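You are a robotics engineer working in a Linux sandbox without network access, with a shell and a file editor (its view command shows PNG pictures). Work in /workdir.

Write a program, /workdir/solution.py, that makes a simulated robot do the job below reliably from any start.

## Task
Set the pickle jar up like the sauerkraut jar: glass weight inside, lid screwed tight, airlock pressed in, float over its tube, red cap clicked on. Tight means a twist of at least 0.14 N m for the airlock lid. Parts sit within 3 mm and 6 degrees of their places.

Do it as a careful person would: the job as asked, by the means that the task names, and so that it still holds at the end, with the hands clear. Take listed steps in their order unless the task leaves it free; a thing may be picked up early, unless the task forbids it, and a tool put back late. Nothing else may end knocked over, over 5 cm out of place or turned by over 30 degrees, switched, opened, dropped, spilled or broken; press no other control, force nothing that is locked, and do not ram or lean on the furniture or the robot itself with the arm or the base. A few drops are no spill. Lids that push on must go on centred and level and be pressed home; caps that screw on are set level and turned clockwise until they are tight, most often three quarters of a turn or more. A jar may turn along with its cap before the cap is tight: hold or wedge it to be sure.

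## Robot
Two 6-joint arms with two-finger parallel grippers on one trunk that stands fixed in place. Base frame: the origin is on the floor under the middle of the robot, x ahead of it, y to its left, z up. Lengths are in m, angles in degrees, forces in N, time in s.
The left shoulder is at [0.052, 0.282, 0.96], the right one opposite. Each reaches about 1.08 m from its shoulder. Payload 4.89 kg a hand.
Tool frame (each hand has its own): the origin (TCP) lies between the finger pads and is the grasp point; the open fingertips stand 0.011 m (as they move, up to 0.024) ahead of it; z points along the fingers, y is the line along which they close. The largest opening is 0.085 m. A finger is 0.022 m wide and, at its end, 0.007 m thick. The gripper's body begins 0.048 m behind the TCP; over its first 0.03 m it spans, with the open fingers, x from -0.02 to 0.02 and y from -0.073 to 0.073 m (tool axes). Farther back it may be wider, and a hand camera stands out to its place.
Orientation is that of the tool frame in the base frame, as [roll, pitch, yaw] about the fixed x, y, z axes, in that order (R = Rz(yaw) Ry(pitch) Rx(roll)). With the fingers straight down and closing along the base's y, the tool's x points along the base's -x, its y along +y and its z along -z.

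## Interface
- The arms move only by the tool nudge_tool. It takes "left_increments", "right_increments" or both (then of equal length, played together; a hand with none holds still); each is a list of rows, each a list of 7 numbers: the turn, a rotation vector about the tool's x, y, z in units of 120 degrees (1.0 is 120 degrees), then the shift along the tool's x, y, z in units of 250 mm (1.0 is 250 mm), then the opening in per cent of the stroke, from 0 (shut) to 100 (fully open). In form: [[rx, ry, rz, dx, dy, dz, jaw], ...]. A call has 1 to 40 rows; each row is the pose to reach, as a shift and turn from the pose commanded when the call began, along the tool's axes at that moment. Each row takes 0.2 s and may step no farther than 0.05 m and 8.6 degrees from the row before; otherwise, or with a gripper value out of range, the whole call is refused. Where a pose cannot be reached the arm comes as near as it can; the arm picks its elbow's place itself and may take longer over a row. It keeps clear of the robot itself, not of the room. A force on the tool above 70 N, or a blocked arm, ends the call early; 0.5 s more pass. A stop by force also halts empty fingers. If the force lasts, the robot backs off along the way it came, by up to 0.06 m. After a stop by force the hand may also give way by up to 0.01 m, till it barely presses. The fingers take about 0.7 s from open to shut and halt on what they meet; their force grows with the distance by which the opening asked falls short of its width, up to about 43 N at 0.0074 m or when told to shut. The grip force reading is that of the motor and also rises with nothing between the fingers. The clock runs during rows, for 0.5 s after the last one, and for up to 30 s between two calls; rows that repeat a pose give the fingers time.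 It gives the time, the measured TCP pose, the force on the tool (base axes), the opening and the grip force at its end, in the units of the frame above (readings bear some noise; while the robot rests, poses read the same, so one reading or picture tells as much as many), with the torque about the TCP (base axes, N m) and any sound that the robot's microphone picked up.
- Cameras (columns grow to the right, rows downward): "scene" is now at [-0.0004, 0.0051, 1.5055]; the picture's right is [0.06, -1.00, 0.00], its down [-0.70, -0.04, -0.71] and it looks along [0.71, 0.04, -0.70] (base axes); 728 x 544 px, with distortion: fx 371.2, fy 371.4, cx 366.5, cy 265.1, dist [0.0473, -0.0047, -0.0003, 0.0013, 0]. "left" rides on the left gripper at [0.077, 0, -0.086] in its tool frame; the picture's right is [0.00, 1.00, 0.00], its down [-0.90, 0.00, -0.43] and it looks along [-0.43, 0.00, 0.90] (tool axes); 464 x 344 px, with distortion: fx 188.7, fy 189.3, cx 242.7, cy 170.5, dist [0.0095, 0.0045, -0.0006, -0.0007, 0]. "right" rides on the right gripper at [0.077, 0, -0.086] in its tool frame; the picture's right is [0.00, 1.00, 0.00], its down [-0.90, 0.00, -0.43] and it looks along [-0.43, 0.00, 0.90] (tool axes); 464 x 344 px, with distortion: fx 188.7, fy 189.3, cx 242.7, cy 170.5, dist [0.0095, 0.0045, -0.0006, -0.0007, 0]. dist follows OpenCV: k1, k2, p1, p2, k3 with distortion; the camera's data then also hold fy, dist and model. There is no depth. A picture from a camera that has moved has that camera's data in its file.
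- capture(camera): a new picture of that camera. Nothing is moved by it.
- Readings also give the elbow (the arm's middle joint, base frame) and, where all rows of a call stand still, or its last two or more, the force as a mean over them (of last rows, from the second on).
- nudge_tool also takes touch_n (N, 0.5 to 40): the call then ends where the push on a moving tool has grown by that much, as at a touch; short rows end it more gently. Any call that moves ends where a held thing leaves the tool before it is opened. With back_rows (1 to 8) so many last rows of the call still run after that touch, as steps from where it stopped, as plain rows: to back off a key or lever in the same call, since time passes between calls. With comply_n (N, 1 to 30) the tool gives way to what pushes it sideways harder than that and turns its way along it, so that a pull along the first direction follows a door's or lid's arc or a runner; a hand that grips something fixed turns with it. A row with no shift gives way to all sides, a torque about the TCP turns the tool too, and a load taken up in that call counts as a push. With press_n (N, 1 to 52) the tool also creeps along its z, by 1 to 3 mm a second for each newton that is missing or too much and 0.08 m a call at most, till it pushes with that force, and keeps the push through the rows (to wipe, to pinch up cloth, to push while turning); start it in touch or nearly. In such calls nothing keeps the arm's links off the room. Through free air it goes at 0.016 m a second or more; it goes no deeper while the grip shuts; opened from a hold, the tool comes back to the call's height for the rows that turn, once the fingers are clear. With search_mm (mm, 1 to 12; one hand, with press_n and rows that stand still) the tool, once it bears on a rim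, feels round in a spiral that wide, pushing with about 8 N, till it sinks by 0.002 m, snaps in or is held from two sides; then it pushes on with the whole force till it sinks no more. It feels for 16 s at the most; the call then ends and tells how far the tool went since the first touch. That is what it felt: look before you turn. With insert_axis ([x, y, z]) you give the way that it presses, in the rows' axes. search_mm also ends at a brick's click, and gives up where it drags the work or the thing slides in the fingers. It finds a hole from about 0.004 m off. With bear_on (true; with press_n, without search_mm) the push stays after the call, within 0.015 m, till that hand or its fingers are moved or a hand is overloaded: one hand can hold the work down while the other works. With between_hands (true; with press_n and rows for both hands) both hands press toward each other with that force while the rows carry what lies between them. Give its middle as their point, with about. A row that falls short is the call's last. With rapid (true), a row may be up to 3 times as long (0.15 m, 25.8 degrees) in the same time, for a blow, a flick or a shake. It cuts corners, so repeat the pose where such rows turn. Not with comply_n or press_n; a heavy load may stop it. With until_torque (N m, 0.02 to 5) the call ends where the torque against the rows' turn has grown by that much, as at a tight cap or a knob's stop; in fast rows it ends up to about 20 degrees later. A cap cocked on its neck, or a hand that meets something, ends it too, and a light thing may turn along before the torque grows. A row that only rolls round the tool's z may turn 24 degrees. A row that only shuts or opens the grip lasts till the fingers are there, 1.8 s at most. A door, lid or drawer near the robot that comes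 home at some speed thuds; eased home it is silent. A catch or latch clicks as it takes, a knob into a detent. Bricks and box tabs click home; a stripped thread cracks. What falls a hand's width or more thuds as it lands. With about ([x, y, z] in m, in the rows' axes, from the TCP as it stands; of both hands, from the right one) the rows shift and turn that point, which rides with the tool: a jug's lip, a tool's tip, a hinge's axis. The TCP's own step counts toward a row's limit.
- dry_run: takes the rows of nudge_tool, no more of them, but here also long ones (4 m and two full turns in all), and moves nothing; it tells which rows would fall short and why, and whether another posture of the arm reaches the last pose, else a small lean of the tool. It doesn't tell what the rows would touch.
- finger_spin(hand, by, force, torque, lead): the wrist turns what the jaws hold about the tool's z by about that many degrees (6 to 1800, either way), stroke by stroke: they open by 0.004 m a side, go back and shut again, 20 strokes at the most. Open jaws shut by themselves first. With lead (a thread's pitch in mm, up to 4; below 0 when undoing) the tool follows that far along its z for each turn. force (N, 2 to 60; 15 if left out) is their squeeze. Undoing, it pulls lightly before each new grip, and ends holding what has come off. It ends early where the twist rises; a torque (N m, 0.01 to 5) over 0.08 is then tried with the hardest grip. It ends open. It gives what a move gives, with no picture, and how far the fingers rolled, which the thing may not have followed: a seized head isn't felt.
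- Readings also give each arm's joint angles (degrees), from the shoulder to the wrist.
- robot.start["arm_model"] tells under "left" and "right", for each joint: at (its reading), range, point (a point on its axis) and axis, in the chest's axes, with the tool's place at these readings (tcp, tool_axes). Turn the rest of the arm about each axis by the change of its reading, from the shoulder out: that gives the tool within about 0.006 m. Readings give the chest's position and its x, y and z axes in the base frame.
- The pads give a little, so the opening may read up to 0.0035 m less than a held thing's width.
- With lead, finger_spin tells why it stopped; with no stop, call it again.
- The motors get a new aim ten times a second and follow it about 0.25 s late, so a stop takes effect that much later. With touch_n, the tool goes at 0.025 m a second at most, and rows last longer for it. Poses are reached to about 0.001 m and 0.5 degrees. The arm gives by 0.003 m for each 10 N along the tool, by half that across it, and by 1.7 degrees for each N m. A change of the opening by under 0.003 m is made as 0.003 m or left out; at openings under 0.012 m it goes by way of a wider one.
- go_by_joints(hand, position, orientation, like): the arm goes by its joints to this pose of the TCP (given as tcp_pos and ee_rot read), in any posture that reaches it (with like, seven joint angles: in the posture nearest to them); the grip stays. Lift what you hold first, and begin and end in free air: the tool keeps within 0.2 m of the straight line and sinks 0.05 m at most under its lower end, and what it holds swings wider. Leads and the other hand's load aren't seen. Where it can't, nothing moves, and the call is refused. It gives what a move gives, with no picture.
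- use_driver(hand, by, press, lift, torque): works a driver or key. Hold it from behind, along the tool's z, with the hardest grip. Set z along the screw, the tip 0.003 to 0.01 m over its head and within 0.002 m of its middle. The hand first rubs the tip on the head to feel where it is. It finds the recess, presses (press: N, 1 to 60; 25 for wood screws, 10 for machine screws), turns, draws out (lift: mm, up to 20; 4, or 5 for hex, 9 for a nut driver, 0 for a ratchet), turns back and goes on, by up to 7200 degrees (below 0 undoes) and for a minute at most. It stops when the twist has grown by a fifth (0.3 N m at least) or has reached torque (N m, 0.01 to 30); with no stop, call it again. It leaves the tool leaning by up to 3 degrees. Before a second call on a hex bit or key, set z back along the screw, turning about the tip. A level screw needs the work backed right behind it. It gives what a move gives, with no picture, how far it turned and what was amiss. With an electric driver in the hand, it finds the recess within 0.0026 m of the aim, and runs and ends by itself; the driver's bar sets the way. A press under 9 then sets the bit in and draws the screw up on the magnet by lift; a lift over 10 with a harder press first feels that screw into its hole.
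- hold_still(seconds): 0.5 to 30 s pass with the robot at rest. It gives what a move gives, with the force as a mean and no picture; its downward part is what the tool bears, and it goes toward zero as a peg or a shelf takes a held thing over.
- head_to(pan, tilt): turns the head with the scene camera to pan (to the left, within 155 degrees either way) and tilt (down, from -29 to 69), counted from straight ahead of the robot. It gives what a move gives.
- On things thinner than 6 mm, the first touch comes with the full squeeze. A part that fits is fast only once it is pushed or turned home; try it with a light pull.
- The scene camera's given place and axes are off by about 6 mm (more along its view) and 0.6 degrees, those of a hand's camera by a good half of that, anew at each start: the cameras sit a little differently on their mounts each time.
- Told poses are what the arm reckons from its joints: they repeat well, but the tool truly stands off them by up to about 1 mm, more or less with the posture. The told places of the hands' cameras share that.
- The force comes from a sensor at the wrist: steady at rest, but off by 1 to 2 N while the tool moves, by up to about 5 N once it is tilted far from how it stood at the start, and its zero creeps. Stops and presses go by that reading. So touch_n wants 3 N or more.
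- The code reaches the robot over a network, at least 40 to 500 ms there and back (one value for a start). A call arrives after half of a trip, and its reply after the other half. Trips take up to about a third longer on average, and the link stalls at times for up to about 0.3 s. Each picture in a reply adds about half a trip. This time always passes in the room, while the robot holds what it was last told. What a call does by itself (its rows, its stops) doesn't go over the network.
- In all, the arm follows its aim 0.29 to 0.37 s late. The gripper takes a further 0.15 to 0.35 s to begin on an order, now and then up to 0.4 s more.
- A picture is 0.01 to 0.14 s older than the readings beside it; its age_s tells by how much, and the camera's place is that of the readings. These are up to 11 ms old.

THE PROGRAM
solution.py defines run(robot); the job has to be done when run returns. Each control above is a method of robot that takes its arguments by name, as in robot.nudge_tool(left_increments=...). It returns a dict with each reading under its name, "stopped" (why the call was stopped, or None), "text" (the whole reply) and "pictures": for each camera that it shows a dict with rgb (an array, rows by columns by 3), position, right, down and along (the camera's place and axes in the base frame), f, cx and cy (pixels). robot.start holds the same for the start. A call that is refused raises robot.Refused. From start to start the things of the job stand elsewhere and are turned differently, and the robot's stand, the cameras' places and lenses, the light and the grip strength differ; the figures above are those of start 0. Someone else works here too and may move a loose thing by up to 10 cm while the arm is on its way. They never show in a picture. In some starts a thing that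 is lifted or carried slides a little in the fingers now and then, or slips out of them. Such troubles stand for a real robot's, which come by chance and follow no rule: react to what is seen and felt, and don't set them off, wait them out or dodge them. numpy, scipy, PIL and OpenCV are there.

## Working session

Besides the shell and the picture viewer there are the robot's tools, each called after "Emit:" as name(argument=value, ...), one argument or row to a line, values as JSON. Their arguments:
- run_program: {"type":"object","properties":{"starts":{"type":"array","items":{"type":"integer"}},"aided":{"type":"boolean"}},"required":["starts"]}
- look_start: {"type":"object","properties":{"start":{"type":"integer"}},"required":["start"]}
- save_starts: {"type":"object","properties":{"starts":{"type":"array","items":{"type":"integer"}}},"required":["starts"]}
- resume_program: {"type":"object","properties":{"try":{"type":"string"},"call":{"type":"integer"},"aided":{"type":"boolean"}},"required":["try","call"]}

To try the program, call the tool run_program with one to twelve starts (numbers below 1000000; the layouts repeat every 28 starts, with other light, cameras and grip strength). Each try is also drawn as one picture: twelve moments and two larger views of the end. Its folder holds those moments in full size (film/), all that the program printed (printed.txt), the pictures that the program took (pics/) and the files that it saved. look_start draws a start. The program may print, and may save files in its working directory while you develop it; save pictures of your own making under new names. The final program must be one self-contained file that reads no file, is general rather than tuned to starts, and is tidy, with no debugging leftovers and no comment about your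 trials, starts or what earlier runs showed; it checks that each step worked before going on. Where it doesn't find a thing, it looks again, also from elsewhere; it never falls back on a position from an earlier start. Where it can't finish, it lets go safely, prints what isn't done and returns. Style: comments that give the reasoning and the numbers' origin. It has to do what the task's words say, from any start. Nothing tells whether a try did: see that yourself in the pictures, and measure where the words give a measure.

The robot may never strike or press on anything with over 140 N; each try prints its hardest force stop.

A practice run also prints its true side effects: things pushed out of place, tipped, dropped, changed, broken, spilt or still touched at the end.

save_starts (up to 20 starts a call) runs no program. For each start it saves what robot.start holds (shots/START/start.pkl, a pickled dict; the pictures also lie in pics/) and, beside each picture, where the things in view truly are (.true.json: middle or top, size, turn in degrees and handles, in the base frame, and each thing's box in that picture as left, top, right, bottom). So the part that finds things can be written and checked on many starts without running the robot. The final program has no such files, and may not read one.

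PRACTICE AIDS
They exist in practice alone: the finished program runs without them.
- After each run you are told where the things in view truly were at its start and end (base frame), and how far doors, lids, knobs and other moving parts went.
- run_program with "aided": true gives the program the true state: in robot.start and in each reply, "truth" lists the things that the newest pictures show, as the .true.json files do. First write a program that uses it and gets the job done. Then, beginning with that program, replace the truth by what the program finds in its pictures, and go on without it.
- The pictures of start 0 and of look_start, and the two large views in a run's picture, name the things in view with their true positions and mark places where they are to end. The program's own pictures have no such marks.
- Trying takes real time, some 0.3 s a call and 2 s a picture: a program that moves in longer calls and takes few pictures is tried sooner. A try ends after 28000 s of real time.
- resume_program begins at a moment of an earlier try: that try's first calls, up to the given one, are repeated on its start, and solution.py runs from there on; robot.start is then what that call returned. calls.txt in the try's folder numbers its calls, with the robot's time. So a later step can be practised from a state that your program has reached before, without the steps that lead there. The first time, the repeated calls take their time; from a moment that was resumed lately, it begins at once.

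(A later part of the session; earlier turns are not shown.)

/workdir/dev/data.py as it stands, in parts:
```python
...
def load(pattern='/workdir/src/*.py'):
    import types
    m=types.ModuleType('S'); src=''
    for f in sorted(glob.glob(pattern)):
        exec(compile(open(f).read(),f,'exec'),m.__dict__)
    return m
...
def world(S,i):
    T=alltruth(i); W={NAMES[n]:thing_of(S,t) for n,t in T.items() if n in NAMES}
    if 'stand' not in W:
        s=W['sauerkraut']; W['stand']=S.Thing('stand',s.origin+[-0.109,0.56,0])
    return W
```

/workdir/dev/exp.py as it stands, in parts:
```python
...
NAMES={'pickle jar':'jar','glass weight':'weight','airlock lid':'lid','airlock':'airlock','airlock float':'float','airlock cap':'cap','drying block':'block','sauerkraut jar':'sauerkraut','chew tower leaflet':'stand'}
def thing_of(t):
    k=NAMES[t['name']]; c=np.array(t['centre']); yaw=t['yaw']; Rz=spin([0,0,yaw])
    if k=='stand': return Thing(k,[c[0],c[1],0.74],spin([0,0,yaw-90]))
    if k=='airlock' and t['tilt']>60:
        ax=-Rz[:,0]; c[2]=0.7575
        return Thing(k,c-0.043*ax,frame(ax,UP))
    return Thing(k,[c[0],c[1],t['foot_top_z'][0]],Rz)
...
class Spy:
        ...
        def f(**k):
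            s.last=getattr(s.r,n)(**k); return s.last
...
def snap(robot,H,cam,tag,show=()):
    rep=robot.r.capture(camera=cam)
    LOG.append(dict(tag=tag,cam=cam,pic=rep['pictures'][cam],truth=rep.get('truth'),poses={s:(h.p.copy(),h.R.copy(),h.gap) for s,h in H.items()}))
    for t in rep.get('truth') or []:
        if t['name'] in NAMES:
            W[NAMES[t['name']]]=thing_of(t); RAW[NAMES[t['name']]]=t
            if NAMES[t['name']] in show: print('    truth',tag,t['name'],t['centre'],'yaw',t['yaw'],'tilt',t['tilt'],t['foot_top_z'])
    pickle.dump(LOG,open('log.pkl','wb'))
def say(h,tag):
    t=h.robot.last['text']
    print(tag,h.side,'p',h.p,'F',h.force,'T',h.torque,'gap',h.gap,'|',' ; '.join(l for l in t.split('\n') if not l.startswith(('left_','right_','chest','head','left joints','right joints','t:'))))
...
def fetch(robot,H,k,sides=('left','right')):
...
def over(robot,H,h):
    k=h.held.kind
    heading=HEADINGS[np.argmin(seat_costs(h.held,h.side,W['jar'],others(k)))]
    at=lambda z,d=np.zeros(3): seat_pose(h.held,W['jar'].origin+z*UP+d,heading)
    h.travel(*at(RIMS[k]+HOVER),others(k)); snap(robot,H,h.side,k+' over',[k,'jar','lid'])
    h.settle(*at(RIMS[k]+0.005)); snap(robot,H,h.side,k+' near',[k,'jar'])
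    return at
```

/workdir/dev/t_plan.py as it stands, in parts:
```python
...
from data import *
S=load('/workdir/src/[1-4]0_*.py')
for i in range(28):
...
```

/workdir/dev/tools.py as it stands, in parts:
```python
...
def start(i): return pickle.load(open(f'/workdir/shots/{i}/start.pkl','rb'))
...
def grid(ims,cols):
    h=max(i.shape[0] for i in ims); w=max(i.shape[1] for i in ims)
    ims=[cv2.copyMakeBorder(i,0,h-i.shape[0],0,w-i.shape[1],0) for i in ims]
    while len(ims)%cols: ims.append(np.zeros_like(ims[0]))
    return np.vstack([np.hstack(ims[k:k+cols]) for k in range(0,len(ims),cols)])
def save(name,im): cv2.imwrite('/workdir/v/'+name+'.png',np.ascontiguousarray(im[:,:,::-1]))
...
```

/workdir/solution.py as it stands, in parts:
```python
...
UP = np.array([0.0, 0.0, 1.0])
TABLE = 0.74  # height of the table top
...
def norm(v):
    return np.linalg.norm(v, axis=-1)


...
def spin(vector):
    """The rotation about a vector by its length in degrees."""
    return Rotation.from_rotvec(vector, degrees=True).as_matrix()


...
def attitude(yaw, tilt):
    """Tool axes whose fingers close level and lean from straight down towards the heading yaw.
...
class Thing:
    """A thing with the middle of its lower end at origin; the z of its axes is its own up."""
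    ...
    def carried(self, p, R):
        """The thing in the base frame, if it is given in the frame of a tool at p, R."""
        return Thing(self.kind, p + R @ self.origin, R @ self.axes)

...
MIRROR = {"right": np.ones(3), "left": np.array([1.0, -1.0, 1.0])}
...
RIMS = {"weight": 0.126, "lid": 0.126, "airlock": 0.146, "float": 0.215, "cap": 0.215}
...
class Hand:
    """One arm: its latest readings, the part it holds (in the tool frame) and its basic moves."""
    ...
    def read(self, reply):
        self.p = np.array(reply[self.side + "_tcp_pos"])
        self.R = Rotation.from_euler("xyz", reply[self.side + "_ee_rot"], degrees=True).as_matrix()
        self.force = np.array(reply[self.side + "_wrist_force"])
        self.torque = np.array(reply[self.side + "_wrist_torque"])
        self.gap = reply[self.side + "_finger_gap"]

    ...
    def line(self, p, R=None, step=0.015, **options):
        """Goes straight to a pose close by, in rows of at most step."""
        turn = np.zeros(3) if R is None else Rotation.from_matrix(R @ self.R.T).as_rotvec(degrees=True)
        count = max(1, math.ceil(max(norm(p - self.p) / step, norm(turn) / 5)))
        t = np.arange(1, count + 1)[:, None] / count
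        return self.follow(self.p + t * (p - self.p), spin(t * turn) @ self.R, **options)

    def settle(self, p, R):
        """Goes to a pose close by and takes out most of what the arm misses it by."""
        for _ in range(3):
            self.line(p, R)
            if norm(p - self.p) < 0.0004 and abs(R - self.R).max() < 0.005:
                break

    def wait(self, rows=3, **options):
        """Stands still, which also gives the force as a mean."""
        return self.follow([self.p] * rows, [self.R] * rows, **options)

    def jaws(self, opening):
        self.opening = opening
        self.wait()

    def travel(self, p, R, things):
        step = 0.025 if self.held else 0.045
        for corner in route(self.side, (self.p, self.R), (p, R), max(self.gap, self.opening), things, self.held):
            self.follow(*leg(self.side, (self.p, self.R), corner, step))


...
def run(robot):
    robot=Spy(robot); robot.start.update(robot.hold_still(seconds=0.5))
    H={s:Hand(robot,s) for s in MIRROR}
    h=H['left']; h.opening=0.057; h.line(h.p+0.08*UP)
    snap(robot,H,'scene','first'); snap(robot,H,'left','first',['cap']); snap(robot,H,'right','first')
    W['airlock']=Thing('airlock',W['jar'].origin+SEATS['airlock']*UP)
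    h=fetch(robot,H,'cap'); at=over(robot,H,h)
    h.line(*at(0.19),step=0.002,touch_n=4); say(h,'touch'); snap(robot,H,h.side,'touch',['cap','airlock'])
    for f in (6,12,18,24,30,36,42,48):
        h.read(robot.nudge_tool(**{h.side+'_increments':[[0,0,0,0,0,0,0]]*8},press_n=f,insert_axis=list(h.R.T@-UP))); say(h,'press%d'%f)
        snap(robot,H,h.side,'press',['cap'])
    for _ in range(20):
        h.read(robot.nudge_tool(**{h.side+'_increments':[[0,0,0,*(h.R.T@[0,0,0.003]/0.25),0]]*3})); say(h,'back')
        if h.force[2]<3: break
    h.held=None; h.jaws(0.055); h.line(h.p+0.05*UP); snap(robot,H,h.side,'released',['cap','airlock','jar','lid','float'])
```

```bash
cd /workdir && cut -c1-260 runs/015_start0/printed.txt; python3 - <<'E'
import sys; sys.path.insert(0,'dev')
from tools import *
L=pickle.load(open('runs/014_start0/log.pkl','rb'))+pickle.load(open('runs/015_start0/log.pkl','rb'))
print([e['tag'] for e in L])
D={e['tag']:e for e in L if e['cam']!='scene'}
save('a',grid([D[t]['pic']['rgb'] for t in('float hover','float over','float near','up','cap hover','cap lifted','cap over','touch','released')],3))
E
```

```text
    truth first airlock cap [0.701, -0.063, 0.746] yaw -39.0 tilt 0 [0.74, 0.752]
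    truth cap hover airlock cap [0.701, -0.063, 0.746] yaw -39.0 tilt 0 [0.74, 0.752]
cap gripped tilt -0 left p [ 0.701  -0.0623  0.7645] F [ 0.3 -0.2  0.5] T [0.05 0.03 0.  ] gap 0.041 | 
    truth cap lifted airlock cap [0.701, -0.064, 0.801] yaw -39.0 tilt 0 [0.795, 0.807]
    truth cap over pickle jar [0.798, 0.126, 0.803] yaw -146.0 tilt 0 [0.74, 0.866]
    truth cap over airlock lid [0.798, 0.126, 0.869] yaw 80.0 tilt 0 [0.852, 0.886]
    truth cap over airlock cap [0.799, 0.125, 0.981] yaw -39.0 tilt 0 [0.975, 0.987]
    truth cap near pickle jar [0.798, 0.126, 0.803] yaw -146.0 tilt 0 [0.74, 0.866]
    truth cap near airlock cap [0.799, 0.125, 0.966] yaw -39.0 tilt 0 [0.96, 0.973]
touch left p [0.7984 0.1259 0.9779] F [ 0.1 -1.   1.3] T [0.14 0.02 0.01] gap 0.041 | stopped in row 6 (left hand): the force on the tool changed by as much as was asked; the commanded pose now lies on the row's line, as far along as the tool got
    truth touch airlock [0.798, 0.126, 0.911] yaw -150.0 tilt 0 [0.868, 0.954]
    truth touch airlock cap [0.799, 0.125, 0.96] yaw -39.0 tilt 0 [0.953, 0.966]
press6 left p [0.7984 0.126  0.9779] F [-0.2 -1.1  5.9] T [0.23 0.05 0.01] gap 0.041 | 
    truth press airlock cap [0.799, 0.125, 0.96] yaw -39.0 tilt 1 [0.953, 0.966]
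press12 left p [0.7979 0.1264 0.9708] F [0.2 0.  7.2] T [ 0.05 -0.07  0.02] gap 0.041 | 
    truth press airlock cap [0.799, 0.125, 0.953] yaw -39.0 tilt 6 [0.944, 0.962]
press18 left p [0.7984 0.1263 0.9691] F [-1.4  0.5 17.3] T [0.03 0.01 0.02] gap 0.041 | 
    truth press airlock cap [0.799, 0.125, 0.951] yaw -39.0 tilt 3 [0.944, 0.959]
press24 left p [0.7983 0.1265 0.9684] F [-2.6  1.1 23.4] T [0.05 0.03 0.02] gap 0.041 | heard: snap
    truth press airlock cap [0.799, 0.126, 0.951] yaw -39.0 tilt 0 [0.945, 0.957]
press30 left p [0.7982 0.1266 0.9665] F [ 0.1  1.  28.3] T [0.06 0.07 0.03] gap 0.041 | 
    truth press airlock cap [0.799, 0.126, 0.951] yaw -39.0 tilt 0 [0.945, 0.957]
press36 left p [0.7988 0.1264 0.9542] F [-0.2  0.9 27.6] T [0.07 0.01 0.04] gap 0.041 | 
    truth press airlock cap [0.799, 0.126, 0.951] yaw -40.0 tilt 0 [0.945, 0.957]
press42 left p [0.7988 0.1264 0.9321] F [-0.3  1.2 32.3] T [ 0.15 -0.07  0.  ] gap 0.0417 | 
    truth press airlock cap [0.799, 0.126, 0.951] yaw -43.0 tilt 0 [0.945, 0.957]
press48 left p [0.7988 0.1264 0.9268] F [-1.3  1.7 47.4] T [0.07 0.15 0.02] gap 0.0386 | 
    truth press airlock cap [0.799, 0.125, 0.951] yaw -43.0 tilt 0 [0.945, 0.957]
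back left p [0.7988 0.1263 0.9268] F [-0.8  1.3 41.8] T [0.07 0.04 0.01] gap 0.0386 | 
back left p [0.7988 0.1263 0.9268] F [ 0.2  1.  36.5] T [ 0.06 -0.02  0.02] gap 0.0386 | 
back left p [0.7988 0.1263 0.9268] F [ 0.9  0.5 30.9] T [ 0.08 -0.11  0.02] gap 0.0386 | 
back left p [0.7988 0.1263 0.9268] F [ 2.   0.3 25.2] T [ 0.04 -0.14  0.02] gap 0.0386 | 
back left p [0.7988 0.1263 0.9268] F [ 2.7  0.2 19.8] T [-0.01 -0.21  0.03] gap 0.0386 | 
back left p [0.7988 0.1263 0.9268] F [ 3.9 -0.5 14.2] T [ 0.03 -0.28  0.02] gap 0.0386 | 
back left p [0.7987 0.1264 0.9268] F [ 4.1 -0.6  8.8] T [ 0.02 -0.35  0.04] gap 0.0386 | 
back left p [0.7979 0.1267 0.9269] F [ 4.3 -0.6  3.8] T [ 0.05 -0.28  0.03] gap 0.0386 | 
back left p [0.7978 0.1268 0.9269] F [ 3.7 -0.9  0.1] T [ 0.08 -0.25  0.02] gap 0.0386 | 
    truth released pickle jar [0.798, 0.126, 0.803] yaw -145.0 tilt 0 [0.74, 0.866]
    truth released airlock float [0.798, 0.127, 0.913] yaw 26.0 tilt 0 [0.89, 0.937]
    truth released airlock lid [0.798, 0.126, 0.869] yaw 81.0 tilt 0 [0.852, 0.886]
    truth released airlock [0.798, 0.126, 0.911] yaw -150.0 tilt 0 [0.868, 0.954]
    truth released airlock cap [0.798, 0.126, 0.951] yaw -43.0 tilt 0 [0.945, 0.957]
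['first', 'first', 'float hover', 'float lifted', 'float over', 'float near', 'in', 'dropped', 'up', 'up', 'cap hover', 'first', 'first', 'first', 'cap hover', 'cap lifted', 'cap over', 'cap near', 'touch', 'press', 'press', 'press', 'press', 'press', 'press', 'press', 'press', 'released']
```

View /workdir/v/a.png

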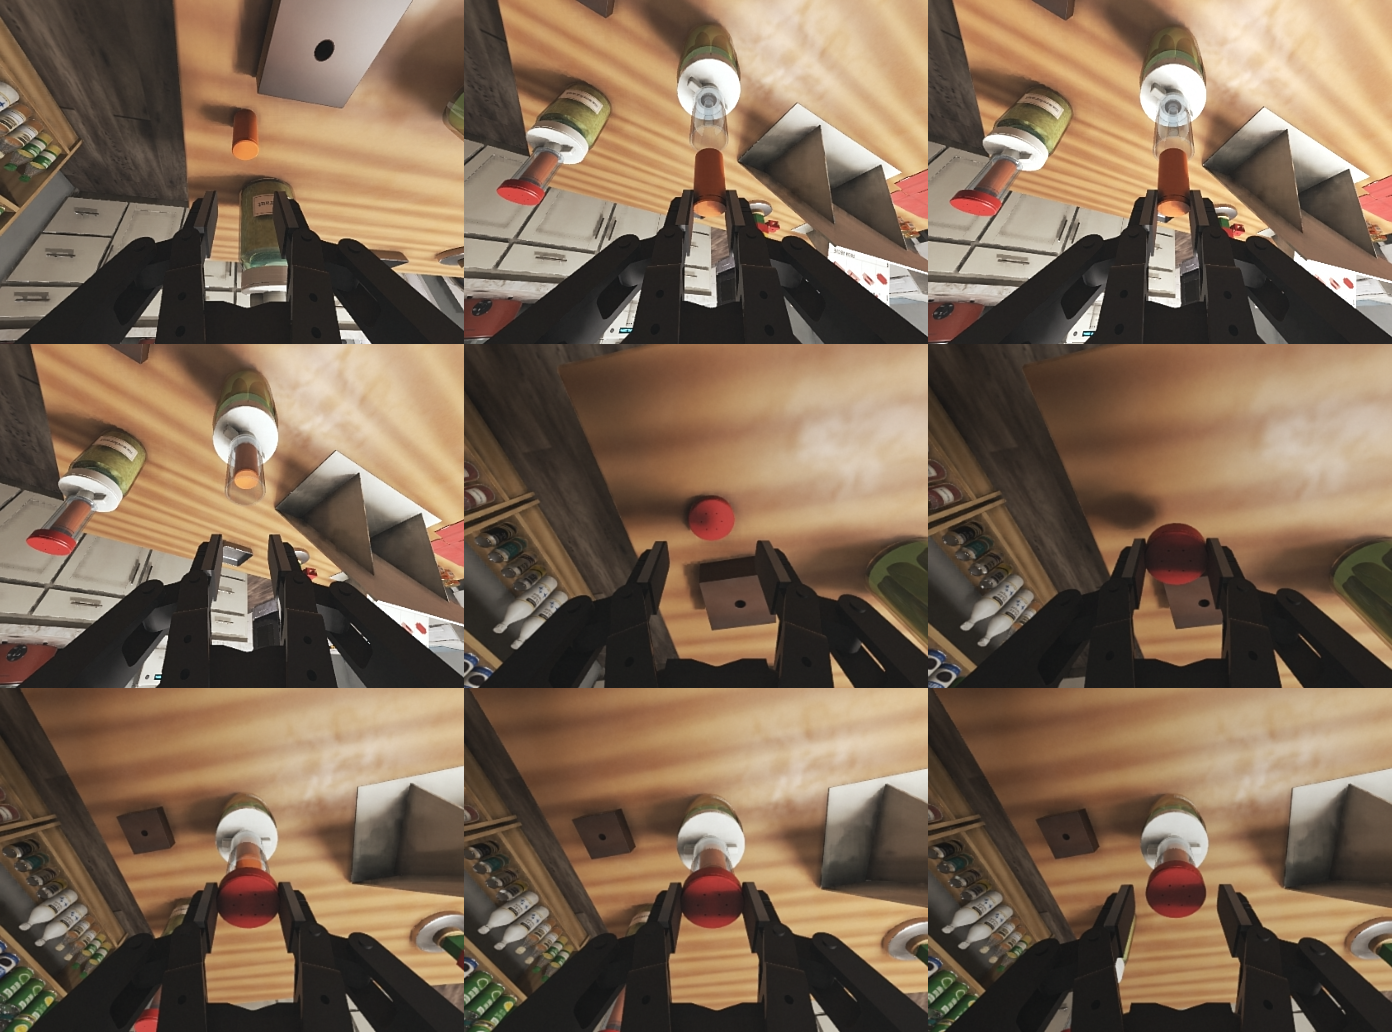

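```bash
cd /workdir && cat > dev/e8.py <<'E'
def relieve(h):
    for _ in range(8):
        if h.force[2]<2.5: break
        h.line(h.p+(0.0005*h.force[2])*UP)
def probe(robot,H,h,at,lo,offs):
    k=h.held.kind
    for ax in (0,1):
        out=[]
        for o in offs:
            d=np.zeros(3); d[ax]=o/1000
            h.settle(*at(RIMS[k]+0.003,d)); h.wait(); T0=h.torque.copy(); F0=h.force.copy()
            h.line(*at(lo,d),step=0.002,touch_n=4)
            z=h.held.carried(h.p,h.R).origin[2]-TABLE
            rep=robot.r.capture(camera=h.side); T={NAMES.get(t['name']):t for t in rep['truth']}
            rel=np.array(T[k]['centre'])-T['jar']['centre'] if k in T and 'jar' in T else None
            print(k,'xy'[ax],o,'z %.4f'%z,'F',h.force-F0,'T',h.torque-T0,'rel',rel,'tilt',T[k]['tilt'] if k in T else None,'jar',T.get('jar',{}).get('centre'))
            h.line(*at(RIMS[k]+0.003,d))
def search(robot,H,h,at,d,f):
    k=h.held.kind
    h.settle(*at(RIMS[k]+0.002,np.array(d))); h.wait(3,press_n=f,search_mm=5,insert_axis=list(h.R.T@-UP)) if 0 else None
    h.read(robot.nudge_tool(**{h.side+'_increments':[[0,0,0,0,0,0,0]]*3},press_n=f,search_mm=5,insert_axis=list(h.R.T@-UP))); say(h,'search')
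    print('   z %.4f'%(h.held.carried(h.p,h.R).origin[2]-TABLE)); snap(robot,H,h.side,'searched',[k,'jar'])
    relieve(h); say(h,'relieved')
def run(robot):
    robot=Spy(robot)
    H={s:Hand(robot,s) for s in MIRROR}
    for s in H: H[s].travel(np.array([0.42,-0.42,1.12])*MIRROR[s],attitude(0,0),[])
    snap(robot,H,'scene','first'); W['stand']=Thing('stand',W['sauerkraut'].origin+[-0.109,0.56,0])
    h=fetch(robot,H,'lid'); at=over(robot,H,h)
    probe(robot,H,h,at,0.110,(0,1.5,-1.5,3,-3,4.5))
    search(robot,H,h,at,[0.003,0.002,0],10)
    h.held=None; h.jaws(0.085); h.line(h.p+0.05*UP); snap(robot,H,h.side,'released',['lid','jar'])
    RIMS['airlock']+=0.005
    h=fetch(robot,H,'airlock'); at=over(robot,H,h)
    probe(robot,H,h,at,0.130,(0,1.5,-1.5,3,-3,4.5))
    search(robot,H,h,at,[0.003,0.002,0],45)
    h.held=None; h.jaws(0.05); h.line(h.p-0.05*h.R[:,2]); snap(robot,H,h.side,'released',['airlock','jar'])
    RIMS['cap']+=0.005
    h=fetch(robot,H,'cap'); at=over(robot,H,h)
    probe(robot,H,h,at,0.205,(0,1,-1,2,-2,3))
    search(robot,H,h,at,[0.002,0.002,0],20)
    h.held=None; h.jaws(0.055); h.line(h.p+0.05*UP); snap(robot,H,h.side,'released',['cap','jar'])
E
cat src/[1-4]0_*.py dev/exp.py dev/e8.py > solution.py
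```

```text
(no output)
```

Emit:
run_program(
  starts=[12],
  aided=true,
)

```text
start 12: the program crashed; ended at 6 s after 3 calls; force stops 0; side effects: none; picture: runs/016_start12/film.png
truly, at the start (base frame, m): pickle jar middle [0.857, 0.072, 0.803], turned -29.0 degrees; glass weight middle [0.829, 0.216, 0.754], turned -145.0 degrees; airlock float middle [0.699, 0.082, 0.763], turned -85.0 degrees; airlock lid middle [0.729, 0.208, 0.757], turned -76.0 degrees; airlock middle [0.658, -0.03, 0.757], turned -174.0 degrees; airlock cap middle [0.943, -0.109, 0.746], turned -139.0 degrees; drying block middle [0.84, -0.05, 0.754], turned -90.0 degrees
truly, at the end (base frame, m): pickle jar middle [0.857, 0.072, 0.803], turned -29.0 degrees; glass weight middle [0.829, 0.216, 0.754], turned -145.0 degrees; airlock float middle [0.699, 0.082, 0.763], turned -85.0 degrees; airlock lid middle [0.729, 0.208, 0.757], turned -76.0 degrees; airlock middle [0.658, -0.03, 0.757], turned -174.0 degrees; airlock cap middle [0.943, -0.109, 0.746], turned -139.0 degrees
Traceback (most recent call last):
  File "solution.py", line 607, in run
    snap(robot,H,'scene','first'); W['stand']=Thing('stand',W['sauerkraut'].origin+[-0.109,0.56,0])
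                                                            ~^^^^^^^^^^^^^^
KeyError: 'sauerkraut'
```

```bash
cd /workdir && python3 - <<'E'
import sys; sys.path.insert(0,'dev')
from data import *
S=load('/workdir/src/[1-4]0_*.py')
out='FIXED=[\n'
for i in range(28):
    W=world(S,i)
    out+=repr((W['jar'].origin[:2].tolist(),{k:(W[k].origin.round(4).tolist(),round(float(np.degrees(np.arctan2(W[k].axes[1,0],W[k].axes[0,0]))),1)) for k in('block','sauerkraut','stand')}))+',\n'
out+=''']
def fixed_for(jar):
    return {k:Thing(k,o,spin([0,0,y])) for k,(o,y) in min(FIXED,key=lambda f:norm(np.array(f[0])-jar.origin[:2]))[1].items()}
'''
open('dev/fixed.py','w').write(out)
E
sed -i "s/W\['stand'\]=Thing('stand',W\['sauerkraut'\].origin+\[-0.109,0.56,0\])/W.update(fixed_for(W['jar']))/" dev/e8.py
cat src/[1-4]0_*.py dev/fixed.py dev/exp.py dev/e8.py > solution.py
```

```text
(no output)
```

Emit:
run_program(
  starts=[12],
  aided=true,
)

```text
start 12: the program crashed; ended at 202 s after 122 calls; force stops 0; side effects: none; picture: runs/017_start12/film.png
truly, at the start (base frame, m): pickle jar middle [0.857, 0.072, 0.803], turned -29.0 degrees; glass weight middle [0.829, 0.216, 0.754], turned -145.0 degrees; airlock float middle [0.699, 0.082, 0.763], turned -85.0 degrees; airlock lid middle [0.729, 0.208, 0.757], turned -76.0 degrees; airlock middle [0.658, -0.03, 0.757], turned -174.0 degrees; airlock cap middle [0.943, -0.109, 0.746], turned -139.0 degrees; drying block middle [0.84, -0.05, 0.754], turned -90.0 degrees
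truly, at the end (base frame, m): pickle jar middle [0.856, 0.072, 0.803], turned -29.0 degrees; glass weight middle [0.829, 0.216, 0.754], turned -145.0 degrees; airlock float middle [0.699, 0.082, 0.763], turned -85.0 degrees; airlock lid middle [0.856, 0.072, 0.874], turned -94.0 degrees; airlock middle [0.681, -0.139, 0.758], turned -82.0 degrees; airlock cap middle [0.943, -0.109, 0.746], turned -139.0 degrees; drying block middle [0.84, -0.05, 0.754], turned -90.0 degrees; sauerkraut jar middle [1.04, -0.03, 0.849], turned -90.0 degrees
0.2  0.   1.5] T [-0.02 -0.01 -0.02] rel [ 0.003 -0.005  0.08 ] tilt 2 jar [0.853, 0.075, 0.803]
lid y 3 z 0.1260 F [0.4 0.  0.8] T [-0.01  0.02  0.02] rel [0.003 0.    0.08 ] tilt 2 jar [0.853, 0.075, 0.803]
lid y -3 z 0.1266 F [-0.9 -1.   0.7] T [ 0.13 -0.15  0.06] rel [ 0.004 -0.007  0.081] tilt 2 jar [0.853, 0.075, 0.803]
lid y 4.5 z 0.1267 F [ 0.  -0.1  1.8] T [-0.03  0.    0.  ] rel [0.004 0.001 0.081] tilt 2 jar [0.853, 0.075, 0.803]
search left p [0.8559 0.0727 0.8761] F [ 0.7 -0.5  0. ] T [ 0.04 -0.06  0.01] gap 0.0716 | the left tool went since the first touch: [-0.0032, -0.0015, -0.0095] ; stopped in row 3 (left hand): it sank and bears again, or is held from two sides; the commanded pose is now the measured one
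   z 0.1162
    truth searched pickle jar [0.856, 0.072, 0.803] yaw -29.0 tilt 0 [0.74, 0.867]
    truth searched airlock lid [0.856, 0.073, 0.874] yaw -94.0 tilt 1 [0.857, 0.892]
relieved left p [0.8559 0.0727 0.8761] F [ 0.7 -0.5  0. ] T [ 0.04 -0.06  0.01] gap 0.0716 | the left tool went since the first touch: [-0.0032, -0.0015, -0.0095] ; stopped in row 3 (left hand): it sank and bears again, or is held from two sides; the commanded pose is now the measured one
    truth released pickle jar [0.856, 0.072, 0.803] yaw -29.0 tilt 0 [0.74, 0.866]
    truth released airlock lid [0.856, 0.072, 0.874] yaw -94.0 tilt 0 [0.857, 0.891]
    truth airlock hover airlock [0.673, -0.102, 0.758] yaw -72.0 tilt 90 [0.733, 0.782]
    truth airlock hover airlock [0.673, -0.102, 0.758] yaw -72.0 tilt 90 [0.733, 0.782]
airlock gripped tilt 50 right p [ 0.6681 -0.0885  0.7662] F [ 0.3 -1.3  0.2] T [0.22 0.04 0.  ] gap 0.0 | 
Traceback (most recent call last):
  File "solution.py", line 645, in run
    h=fetch(robot,H,'airlock'); at=over(robot,H,h)
  File "solution.py", line 603, in fetch
    h.line(h.p+LOOK_HEIGHT*UP); snap(robot,H,g.side,k+' lifted',[k])
    ~~~~~~^^^^^^^^^^^^^^^^^^^^
  File "solution.py", line 507, in line
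    return self.follow(self.p + t * (p - self.p), spin(t * turn) @ self.R, **options)
           ~~~~~~~~~~~^^^^^^^^^^^^^^^^^^^^^^^^^^^^^^^^^^^^^^^^^^^^^^^^^^^^^^^^^^^^^^^
  File "solution.py", line 492, in follow
    raise Dropped(f"the {self.held.kind} left the fingers")
<run_path>.Dropped: the airlock left the fingers
```

```bash
cd /workdir && cut -c1-330 runs/017_start12/printed.txt | grep -v "truth.*\(over\|near\|hover\|lifted\)"
```

```text
lid gripped tilt 12 left p [0.7284 0.208  0.7599] F [0.  1.  0.1] T [-0.12  0.    0.01] gap 0.0736 | 
lid x 0 z 0.1170 F [-0.7  0.8  0.3] T [-0.07  0.01  0.03] rel [0.    0.    0.071] tilt 0 jar [0.857, 0.072, 0.803]
lid x 1.5 z 0.1260 F [ 0.1 -0.2  0.7] T [0.04 0.02 0.02] rel [ 0.005 -0.002  0.08 ] tilt 0 jar [0.853, 0.075, 0.803]
lid x -1.5 z 0.1260 F [0.2 0.6 1.1] T [-0.08  0.   -0.02] rel [ 0.002 -0.003  0.08 ] tilt 1 jar [0.853, 0.075, 0.803]
lid x 3 z 0.1260 F [-0.1  0.1  0.1] T [-0.01  0.    0.  ] rel [ 0.007 -0.002  0.08 ] tilt 1 jar [0.853, 0.075, 0.803]
lid x -3 z 0.1261 F [-0.4 -0.6  0.7] T [ 0.06 -0.07  0.  ] rel [ 0.001 -0.003  0.08 ] tilt 1 jar [0.853, 0.075, 0.803]
lid x 4.5 z 0.1260 F [ 0.4 -0.4  0.2] T [0.02 0.01 0.01] rel [ 0.008 -0.003  0.08 ] tilt 1 jar [0.853, 0.075, 0.803]
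lid y 0 z 0.1262 F [-0.3  0.4  0.7] T [-0.05 -0.06 -0.02] rel [ 0.004 -0.003  0.08 ] tilt 1 jar [0.853, 0.075, 0.803]
lid y 1.5 z 0.1255 F [-0.7  0.2  0.1] T [-0.02 -0.09  0.01] rel [ 0.004 -0.002  0.079] tilt 2 jar [0.853, 0.075, 0.803]
lid y -1.5 z 0.1263 F [-0.2  0.   1.5] T [-0.02 -0.01 -0.02] rel [ 0.003 -0.005  0.08 ] tilt 2 jar [0.853, 0.075, 0.803]
lid y 3 z 0.1260 F [0.4 0.  0.8] T [-0.01  0.02  0.02] rel [0.003 0.    0.08 ] tilt 2 jar [0.853, 0.075, 0.803]
lid y -3 z 0.1266 F [-0.9 -1.   0.7] T [ 0.13 -0.15  0.06] rel [ 0.004 -0.007  0.081] tilt 2 jar [0.853, 0.075, 0.803]
lid y 4.5 z 0.1267 F [ 0.  -0.1  1.8] T [-0.03  0.    0.  ] rel [0.004 0.001 0.081] tilt 2 jar [0.853, 0.075, 0.803]
search left p [0.8559 0.0727 0.8761] F [ 0.7 -0.5  0. ] T [ 0.04 -0.06  0.01] gap 0.0716 | the left tool went since the first touch: [-0.0032, -0.0015, -0.0095] ; stopped in row 3 (left hand): it sank and bears again, or is held from two sides; the commanded pose is now the measured one
   z 0.1162
    truth searched pickle jar [0.856, 0.072, 0.803] yaw -29.0 tilt 0 [0.74, 0.867]
    truth searched airlock lid [0.856, 0.073, 0.874] yaw -94.0 tilt 1 [0.857, 0.892]
relieved left p [0.8559 0.0727 0.8761] F [ 0.7 -0.5  0. ] T [ 0.04 -0.06  0.01] gap 0.0716 | the left tool went since the first touch: [-0.0032, -0.0015, -0.0095] ; stopped in row 3 (left hand): it sank and bears again, or is held from two sides; the commanded pose is now the measured one
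    truth released pickle jar [0.856, 0.072, 0.803] yaw -29.0 tilt 0 [0.74, 0.866]
    truth released airlock lid [0.856, 0.072, 0.874] yaw -94.0 tilt 0 [0.857, 0.891]
airlock gripped tilt 50 right p [ 0.6681 -0.0885  0.7662] F [ 0.3 -1.3  0.2] T [0.22 0.04 0.  ] gap 0.0 | 
Traceback (most recent call last):
  File "solution.py", line 645, in run
    h=fetch(robot,H,'airlock'); at=over(robot,H,h)
  File "solution.py", line 603, in fetch
    h.line(h.p+LOOK_HEIGHT*UP); snap(robot,H,g.side,k+' lifted',[k])
    ~~~~~~^^^^^^^^^^^^^^^^^^^^
  File "solution.py", line 507, in line
    return self.follow(self.p + t * (p - self.p), spin(t * turn) @ self.R, **options)
           ~~~~~~~~~~~^^^^^^^^^^^^^^^^^^^^^^^^^^^^^^^^^^^^^^^^^^^^^^^^^^^^^^^^^^^^^^^
  File "solution.py", line 492, in follow
    raise Dropped(f"the {self.held.kind} left the fingers")
<run_path>.Dropped: the airlock left the fingers
```

```bash
cd /workdir && python3 - <<'E'
import sys; sys.path.insert(0,'dev')
from tools import *
L=pickle.load(open('runs/017_start12/log.pkl','rb'))
for e in L:
    print(e['tag'],e['cam'],[(t['name'],t['centre'],t['yaw']) for t in e['truth'] if t['name'] in('airlock','pickle jar')])
save('a',grid([e['pic']['rgb'] for e in L if e['tag'] in('lid over','released','airlock hover')],2))
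E
sed -n 10,22p runs/017_start12/calls.txt | tr '\n' ';'
```

```text
first scene [('pickle jar', [0.857, 0.072, 0.803], -29.0), ('airlock', [0.658, -0.03, 0.757], -174.0)]
lid hover left [('pickle jar', [0.857, 0.072, 0.803], -29.0), ('airlock', [0.658, -0.03, 0.757], -174.0)]
lid lifted left [('pickle jar', [0.857, 0.072, 0.803], -29.0), ('airlock', [0.658, -0.03, 0.757], -174.0)]
lid over left [('pickle jar', [0.857, 0.072, 0.803], -29.0), ('airlock', [0.658, -0.03, 0.757], -174.0)]
lid near left [('pickle jar', [0.857, 0.072, 0.803], -29.0), ('airlock', [0.658, -0.03, 0.757], -174.0)]
searched left [('pickle jar', [0.856, 0.072, 0.803], -29.0), ('airlock', [0.658, -0.03, 0.757], -174.0)]
released left [('pickle jar', [0.856, 0.072, 0.803], -29.0), ('airlock', [0.658, -0.03, 0.757], -174.0)]
airlock hover right [('pickle jar', [0.856, 0.072, 0.803], -29.0), ('airlock', [0.673, -0.102, 0.758], -72.0)]
airlock hover right [('pickle jar', [0.856, 0.072, 0.803], -29.0), ('airlock', [0.673, -0.102, 0.758], -72.0)]
10 20.5 s nudge_tool;11 22.4 s nudge_tool;12 22.9 s capture;13 26.6 s nudge_tool;14 28.7 s nudge_tool;15 29.2 s capture;16 30.9 s nudge_tool;17 32.3 s nudge_tool;18 33.6 s nudge_tool;19 34.1 s capture;20 35.7 s nudge_tool;21 37.0 s nudge_tool;22 38.3 s nudge_tool;
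```

View /workdir/v/a.png

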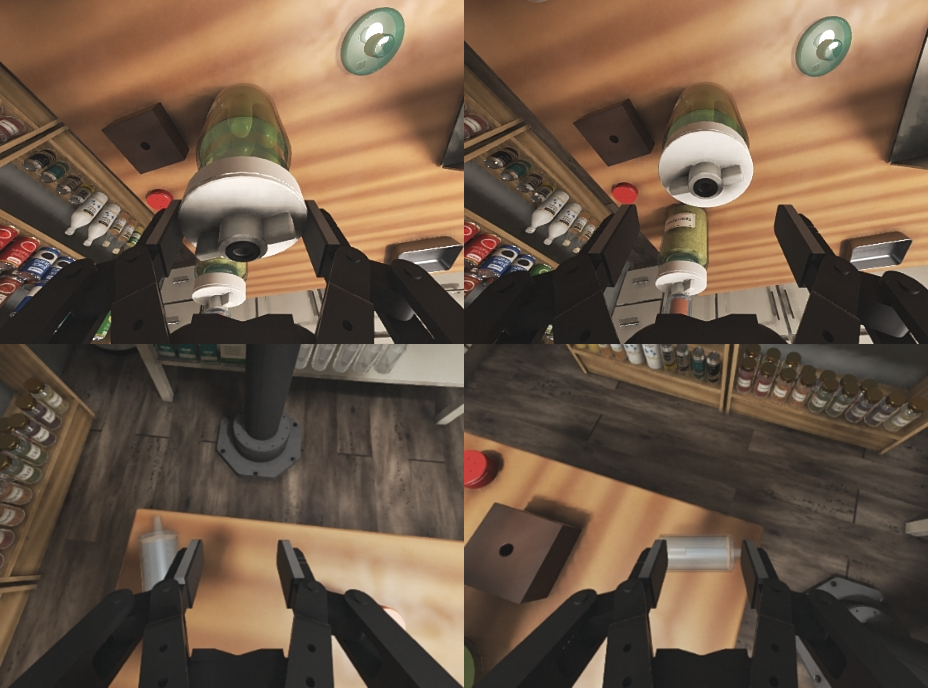

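```bash
cd /workdir && grep -n capture runs/017_start12/calls.txt | tail -6; python3 - <<'E'
import re
s=open('dev/exp.py').read()
s=s.replace("        ax=-Rz[:,0]; c[2]=0.7575","        ax=FIRST.setdefault('ax',-Rz[:,0]); c[2]=0.7575").replace("def thing_of","FIRST={}\ndef thing_of")
open('dev/exp.py','w').write(s)
s=open('dev/e8.py').read()
a=s.index("    h=fetch(robot,H,'lid')"); b=s.index("    RIMS['airlock']")
s=s[:a]+s[b:]
s=s.replace("    robot=Spy(robot)\n","    robot=Spy(robot); robot.start.update(robot.hold_still(seconds=0.5))\n")
open('dev/e9.py','w').write(s)
E
cat src/[1-4]0_*.py dev/fixed.py dev/exp.py dev/e9.py > solution.py
```

```text
95:95 140.5 s capture
102:102 150.7 s capture
108:108 164.7 s capture
111:111 169.7 s capture
114:114 182.5 s capture
116:116 190.8 s capture
```

Emit:
resume_program(
  try="017_start12",
  call=111,
  aided=true,
)

```text
start 12: the program ran to its end; ended at 528 s after 219 calls; force stops 0; side effects: none; picture: runs/018_start12/film.png
truly, at the start (base frame, m): pickle jar middle [0.857, 0.072, 0.803], turned -29.0 degrees; glass weight middle [0.829, 0.216, 0.754], turned -145.0 degrees; airlock float middle [0.699, 0.082, 0.763], turned -85.0 degrees; airlock lid middle [0.729, 0.208, 0.757], turned -76.0 degrees; airlock middle [0.658, -0.03, 0.757], turned -174.0 degrees; airlock cap middle [0.943, -0.109, 0.746], turned -139.0 degrees; drying block middle [0.84, -0.05, 0.754], turned -90.0 degrees
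truly, at the end (base frame, m): pickle jar middle [0.857, 0.072, 0.803], turned -29.0 degrees; glass weight middle [0.829, 0.216, 0.754], turned -145.0 degrees; airlock float middle [0.699, 0.082, 0.763], turned -85.0 degrees; airlock lid middle [0.857, 0.072, 0.874], turned -111.0 degrees; airlock middle [0.857, 0.072, 0.916], turned -136.0 degrees; airlock cap middle [1.321, 0.185, 0.746], turned -34.0 degrees; drying block middle [0.84, -0.05, 0.754], turned -90.0 degrees; sauerkraut jar middle [1.04, -0.03, 0.849], turned -90.0 degrees
8] gap 0.0408 | 
    truth cap lifted airlock cap [0.943, -0.109, 0.801] yaw -138.0 tilt 0 [0.795, 0.807]
    truth cap over pickle jar [0.857, 0.071, 0.803] yaw -29.0 tilt 0 [0.74, 0.866]
    truth cap over airlock lid [0.857, 0.071, 0.874] yaw -94.0 tilt 0 [0.857, 0.891]
    truth cap over airlock cap [0.857, 0.071, 0.986] yaw -119.0 tilt 0 [0.98, 0.992]
    truth cap near pickle jar [0.857, 0.071, 0.803] yaw -29.0 tilt 0 [0.74, 0.866]
    truth cap near airlock cap [0.857, 0.07, 0.971] yaw -119.0 tilt 1 [0.965, 0.978]
cap x 0 z 0.2187 F [-0.3  0.1  1.4] T [ 0.02 -0.02 -0.01] rel [ 0.    -0.001  0.162] tilt 0 jar [0.857, 0.071, 0.803]
cap x 1 z 0.2186 F [-0.1  0.   1.1] T [0.01 0.   0.  ] rel [0.001 0.    0.162] tilt 0 jar [0.857, 0.071, 0.803]
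cap x -1 z 0.2111 F [ 0.1 -0.2  1.3] T [0.01 0.05 0.03] rel [0.    0.    0.154] tilt 0 jar [0.857, 0.071, 0.803]
cap x 2 z 0.2188 F [0.1 0.  1.2] T [0.02 0.03 0.  ] rel [0.002 0.    0.162] tilt 0 jar [0.857, 0.071, 0.803]
cap x -2 z 0.2187 F [-0.2  0.   1.3] T [ 0.03 -0.05 -0.01] rel [-0.002  0.     0.162] tilt 0 jar [0.857, 0.071, 0.803]
cap x 3 z 0.2186 F [0.3 0.2 0.7] T [0.   0.02 0.  ] rel [0.003 0.    0.162] tilt 0 jar [0.857, 0.071, 0.803]
cap y 0 z 0.2109 F [-0.7  0.1  1.2] T [-0.02 -0.05  0.  ] rel [0.    0.    0.154] tilt 0 jar [0.857, 0.071, 0.803]
cap y 1 z 0.2109 F [-0.5 -0.2  0.6] T [-0.01 -0.01  0.01] rel [0.    0.001 0.154] tilt 0 jar [0.857, 0.071, 0.803]
cap y -1 z 0.2187 F [-0.1  0.2  1.1] T [-0.03  0.02  0.02] rel [ 0.    -0.001  0.162] tilt 0 jar [0.857, 0.071, 0.803]
cap y 2 z 0.2187 F [-0.2  0.   1.3] T [ 0.01 -0.02 -0.01] rel [0.001 0.002 0.162] tilt 0 jar [0.857, 0.071, 0.803]
cap y -2 z 0.2187 F [-0.1 -0.5  1. ] T [0.03 0.   0.04] rel [ 0.    -0.002  0.162] tilt 0 jar [0.857, 0.071, 0.803]
cap y 3 z 0.2184 F [-0.2  0.6  0.9] T [-0.08 -0.01 -0.01] rel [0.    0.003 0.162] tilt 0 jar [0.857, 0.071, 0.803]
search right p [0.8612 0.0722 0.9858] F [ 0.7 -1.   7.3] T [0.22 0.08 0.05] gap 0.0408 | the right tool went since the first touch: [0.0049, 0.0009, -0.0003]
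   z 0.2184
    truth searched pickle jar [0.857, 0.072, 0.803] yaw -29.0 tilt 0 [0.74, 0.866]
    truth searched airlock cap [0.865, 0.074, 0.965] yaw -118.0 tilt 2 [0.957, 0.972]
relieved right p [0.8611 0.0723 0.9859] F [ 0.5 -0.5  1.2] T [0.09 0.04 0.03] gap 0.0408 | 
    truth released pickle jar [0.857, 0.072, 0.803] yaw -29.0 tilt 0 [0.74, 0.866]
    truth released airlock cap [1.321, 0.185, 0.746] yaw -34.0 tilt 0 [0.74, 0.752]
```

```bash
cd /workdir && cut -c1-300 runs/018_start12/printed.txt | grep -v "truth.*\(over\|near\|lifted\)"
```

```text
airlock gripped tilt 50 right p [ 0.6878 -0.1015  0.7673] F [-1.2  0.4 -1.2] T [-0.07  0.03  0.02] gap 0.0345 | 
airlock x 0 z 0.1352 F [ 0.3 -0.3  0.9] T [ 0.05 -0.05  0.03] rel [0.    0.    0.114] tilt 0 jar [0.856, 0.072, 0.803]
airlock x 1.5 z 0.1351 F [-1.4 -0.1  1.1] T [-0.04  0.08  0.02] rel [0.    0.    0.114] tilt 0 jar [0.857, 0.072, 0.803]
airlock x -1.5 z 0.1520 F [0.  0.5 1.3] T [-0.02 -0.02 -0.03] rel [-0.001  0.     0.131] tilt 1 jar [0.856, 0.072, 0.803]
airlock x 3 z 0.1521 F [0.5 0.1 1.4] T [-0.02  0.08  0.01] rel [ 0.003 -0.001  0.131] tilt 1 jar [0.856, 0.072, 0.803]
airlock x -3 z 0.1518 F [0.2 0.5 1. ] T [ 0.   -0.03 -0.02] rel [-0.003  0.     0.131] tilt 1 jar [0.856, 0.072, 0.803]
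airlock x 4.5 z 0.1518 F [0.3 0.5 1.7] T [-0.03  0.   -0.02] rel [0.004 0.    0.131] tilt 1 jar [0.856, 0.072, 0.803]
airlock y 0 z 0.1352 F [ 1.3 -0.3  2. ] T [0.   0.   0.03] rel [0.    0.    0.114] tilt 1 jar [0.856, 0.072, 0.803]
airlock y 1.5 z 0.1518 F [0.1 0.1 0.7] T [ 0.01 -0.05 -0.03] rel [0.    0.001 0.131] tilt 1 jar [0.856, 0.072, 0.803]
airlock y -1.5 z 0.1351 F [0.7 1.1 1.6] T [ 0.06 -0.12  0.  ] rel [ 0.    -0.001  0.114] tilt 1 jar [0.856, 0.072, 0.803]
airlock y 3 z 0.1518 F [0.  0.  0.9] T [ 0.02 -0.04  0.02] rel [-0.001  0.003  0.131] tilt 0 jar [0.857, 0.072, 0.803]
airlock y -3 z 0.1520 F [-0.1  0.2  1.3] T [-0.02 -0.03  0.01] rel [-0.001 -0.003  0.131] tilt 0 jar [0.857, 0.072, 0.803]
airlock y 4.5 z 0.1519 F [0.3 0.3 1.2] T [ 0.02  0.   -0.03] rel [-0.001  0.004  0.131] tilt 0 jar [0.857, 0.072, 0.803]
search right p [0.8469 0.0683 0.9314] F [ 0.9 -1.7  2.7] T [0.19 0.25 0.22] gap 0.0345 | the right tool went since the first touch: [-0.0024, -0.0028, -0.0184] ; heard: snap ; stopped in row 3 (right hand): it sank and bears again, or is held from two sides; the commanded pose is now the measured on
   z 0.1339
    truth searched pickle jar [0.857, 0.072, 0.803] yaw -29.0 tilt 0 [0.74, 0.866]
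    truth searched airlock [0.857, 0.072, 0.916] yaw -119.0 tilt 0 [0.873, 0.959]
relieved right p [0.8477 0.0681 0.9314] F [ 1.5 -0.9 -0.8] T [0.2  0.21 0.21] gap 0.0341 | 
    truth released pickle jar [0.857, 0.071, 0.803] yaw -29.0 tilt 0 [0.74, 0.866]
    truth released airlock [0.857, 0.071, 0.916] yaw -119.0 tilt 0 [0.873, 0.959]
cap gripped tilt 24 right p [ 0.9392 -0.1094  0.7674] F [ 0.6 -1.   0.6] T [0.11 0.06 0.08] gap 0.0408 | 
cap x 0 z 0.2187 F [-0.3  0.1  1.4] T [ 0.02 -0.02 -0.01] rel [ 0.    -0.001  0.162] tilt 0 jar [0.857, 0.071, 0.803]
cap x 1 z 0.2186 F [-0.1  0.   1.1] T [0.01 0.   0.  ] rel [0.001 0.    0.162] tilt 0 jar [0.857, 0.071, 0.803]
cap x -1 z 0.2111 F [ 0.1 -0.2  1.3] T [0.01 0.05 0.03] rel [0.    0.    0.154] tilt 0 jar [0.857, 0.071, 0.803]
cap x 2 z 0.2188 F [0.1 0.  1.2] T [0.02 0.03 0.  ] rel [0.002 0.    0.162] tilt 0 jar [0.857, 0.071, 0.803]
cap x -2 z 0.2187 F [-0.2  0.   1.3] T [ 0.03 -0.05 -0.01] rel [-0.002  0.     0.162] tilt 0 jar [0.857, 0.071, 0.803]
cap x 3 z 0.2186 F [0.3 0.2 0.7] T [0.   0.02 0.  ] rel [0.003 0.    0.162] tilt 0 jar [0.857, 0.071, 0.803]
cap y 0 z 0.2109 F [-0.7  0.1  1.2] T [-0.02 -0.05  0.  ] rel [0.    0.    0.154] tilt 0 jar [0.857, 0.071, 0.803]
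cap y 1 z 0.2109 F [-0.5 -0.2  0.6] T [-0.01 -0.01  0.01] rel [0.    0.001 0.154] tilt 0 jar [0.857, 0.071, 0.803]
cap y -1 z 0.2187 F [-0.1  0.2  1.1] T [-0.03  0.02  0.02] rel [ 0.    -0.001  0.162] tilt 0 jar [0.857, 0.071, 0.803]
cap y 2 z 0.2187 F [-0.2  0.   1.3] T [ 0.01 -0.02 -0.01] rel [0.001 0.002 0.162] tilt 0 jar [0.857, 0.071, 0.803]
cap y -2 z 0.2187 F [-0.1 -0.5  1. ] T [0.03 0.   0.04] rel [ 0.    -0.002  0.162] tilt 0 jar [0.857, 0.071, 0.803]
cap y 3 z 0.2184 F [-0.2  0.6  0.9] T [-0.08 -0.01 -0.01] rel [0.    0.003 0.162] tilt 0 jar [0.857, 0.071, 0.803]
search right p [0.8612 0.0722 0.9858] F [ 0.7 -1.   7.3] T [0.22 0.08 0.05] gap 0.0408 | the right tool went since the first touch: [0.0049, 0.0009, -0.0003]
   z 0.2184
    truth searched pickle jar [0.857, 0.072, 0.803] yaw -29.0 tilt 0 [0.74, 0.866]
    truth searched airlock cap [0.865, 0.074, 0.965] yaw -118.0 tilt 2 [0.957, 0.972]
relieved right p [0.8611 0.0723 0.9859] F [ 0.5 -0.5  1.2] T [0.09 0.04 0.03] gap 0.0408 | 
    truth released pickle jar [0.857, 0.072, 0.803] yaw -29.0 tilt 0 [0.74, 0.866]
    truth released airlock cap [1.321, 0.185, 0.746] yaw -34.0 tilt 0 [0.74, 0.752]
```

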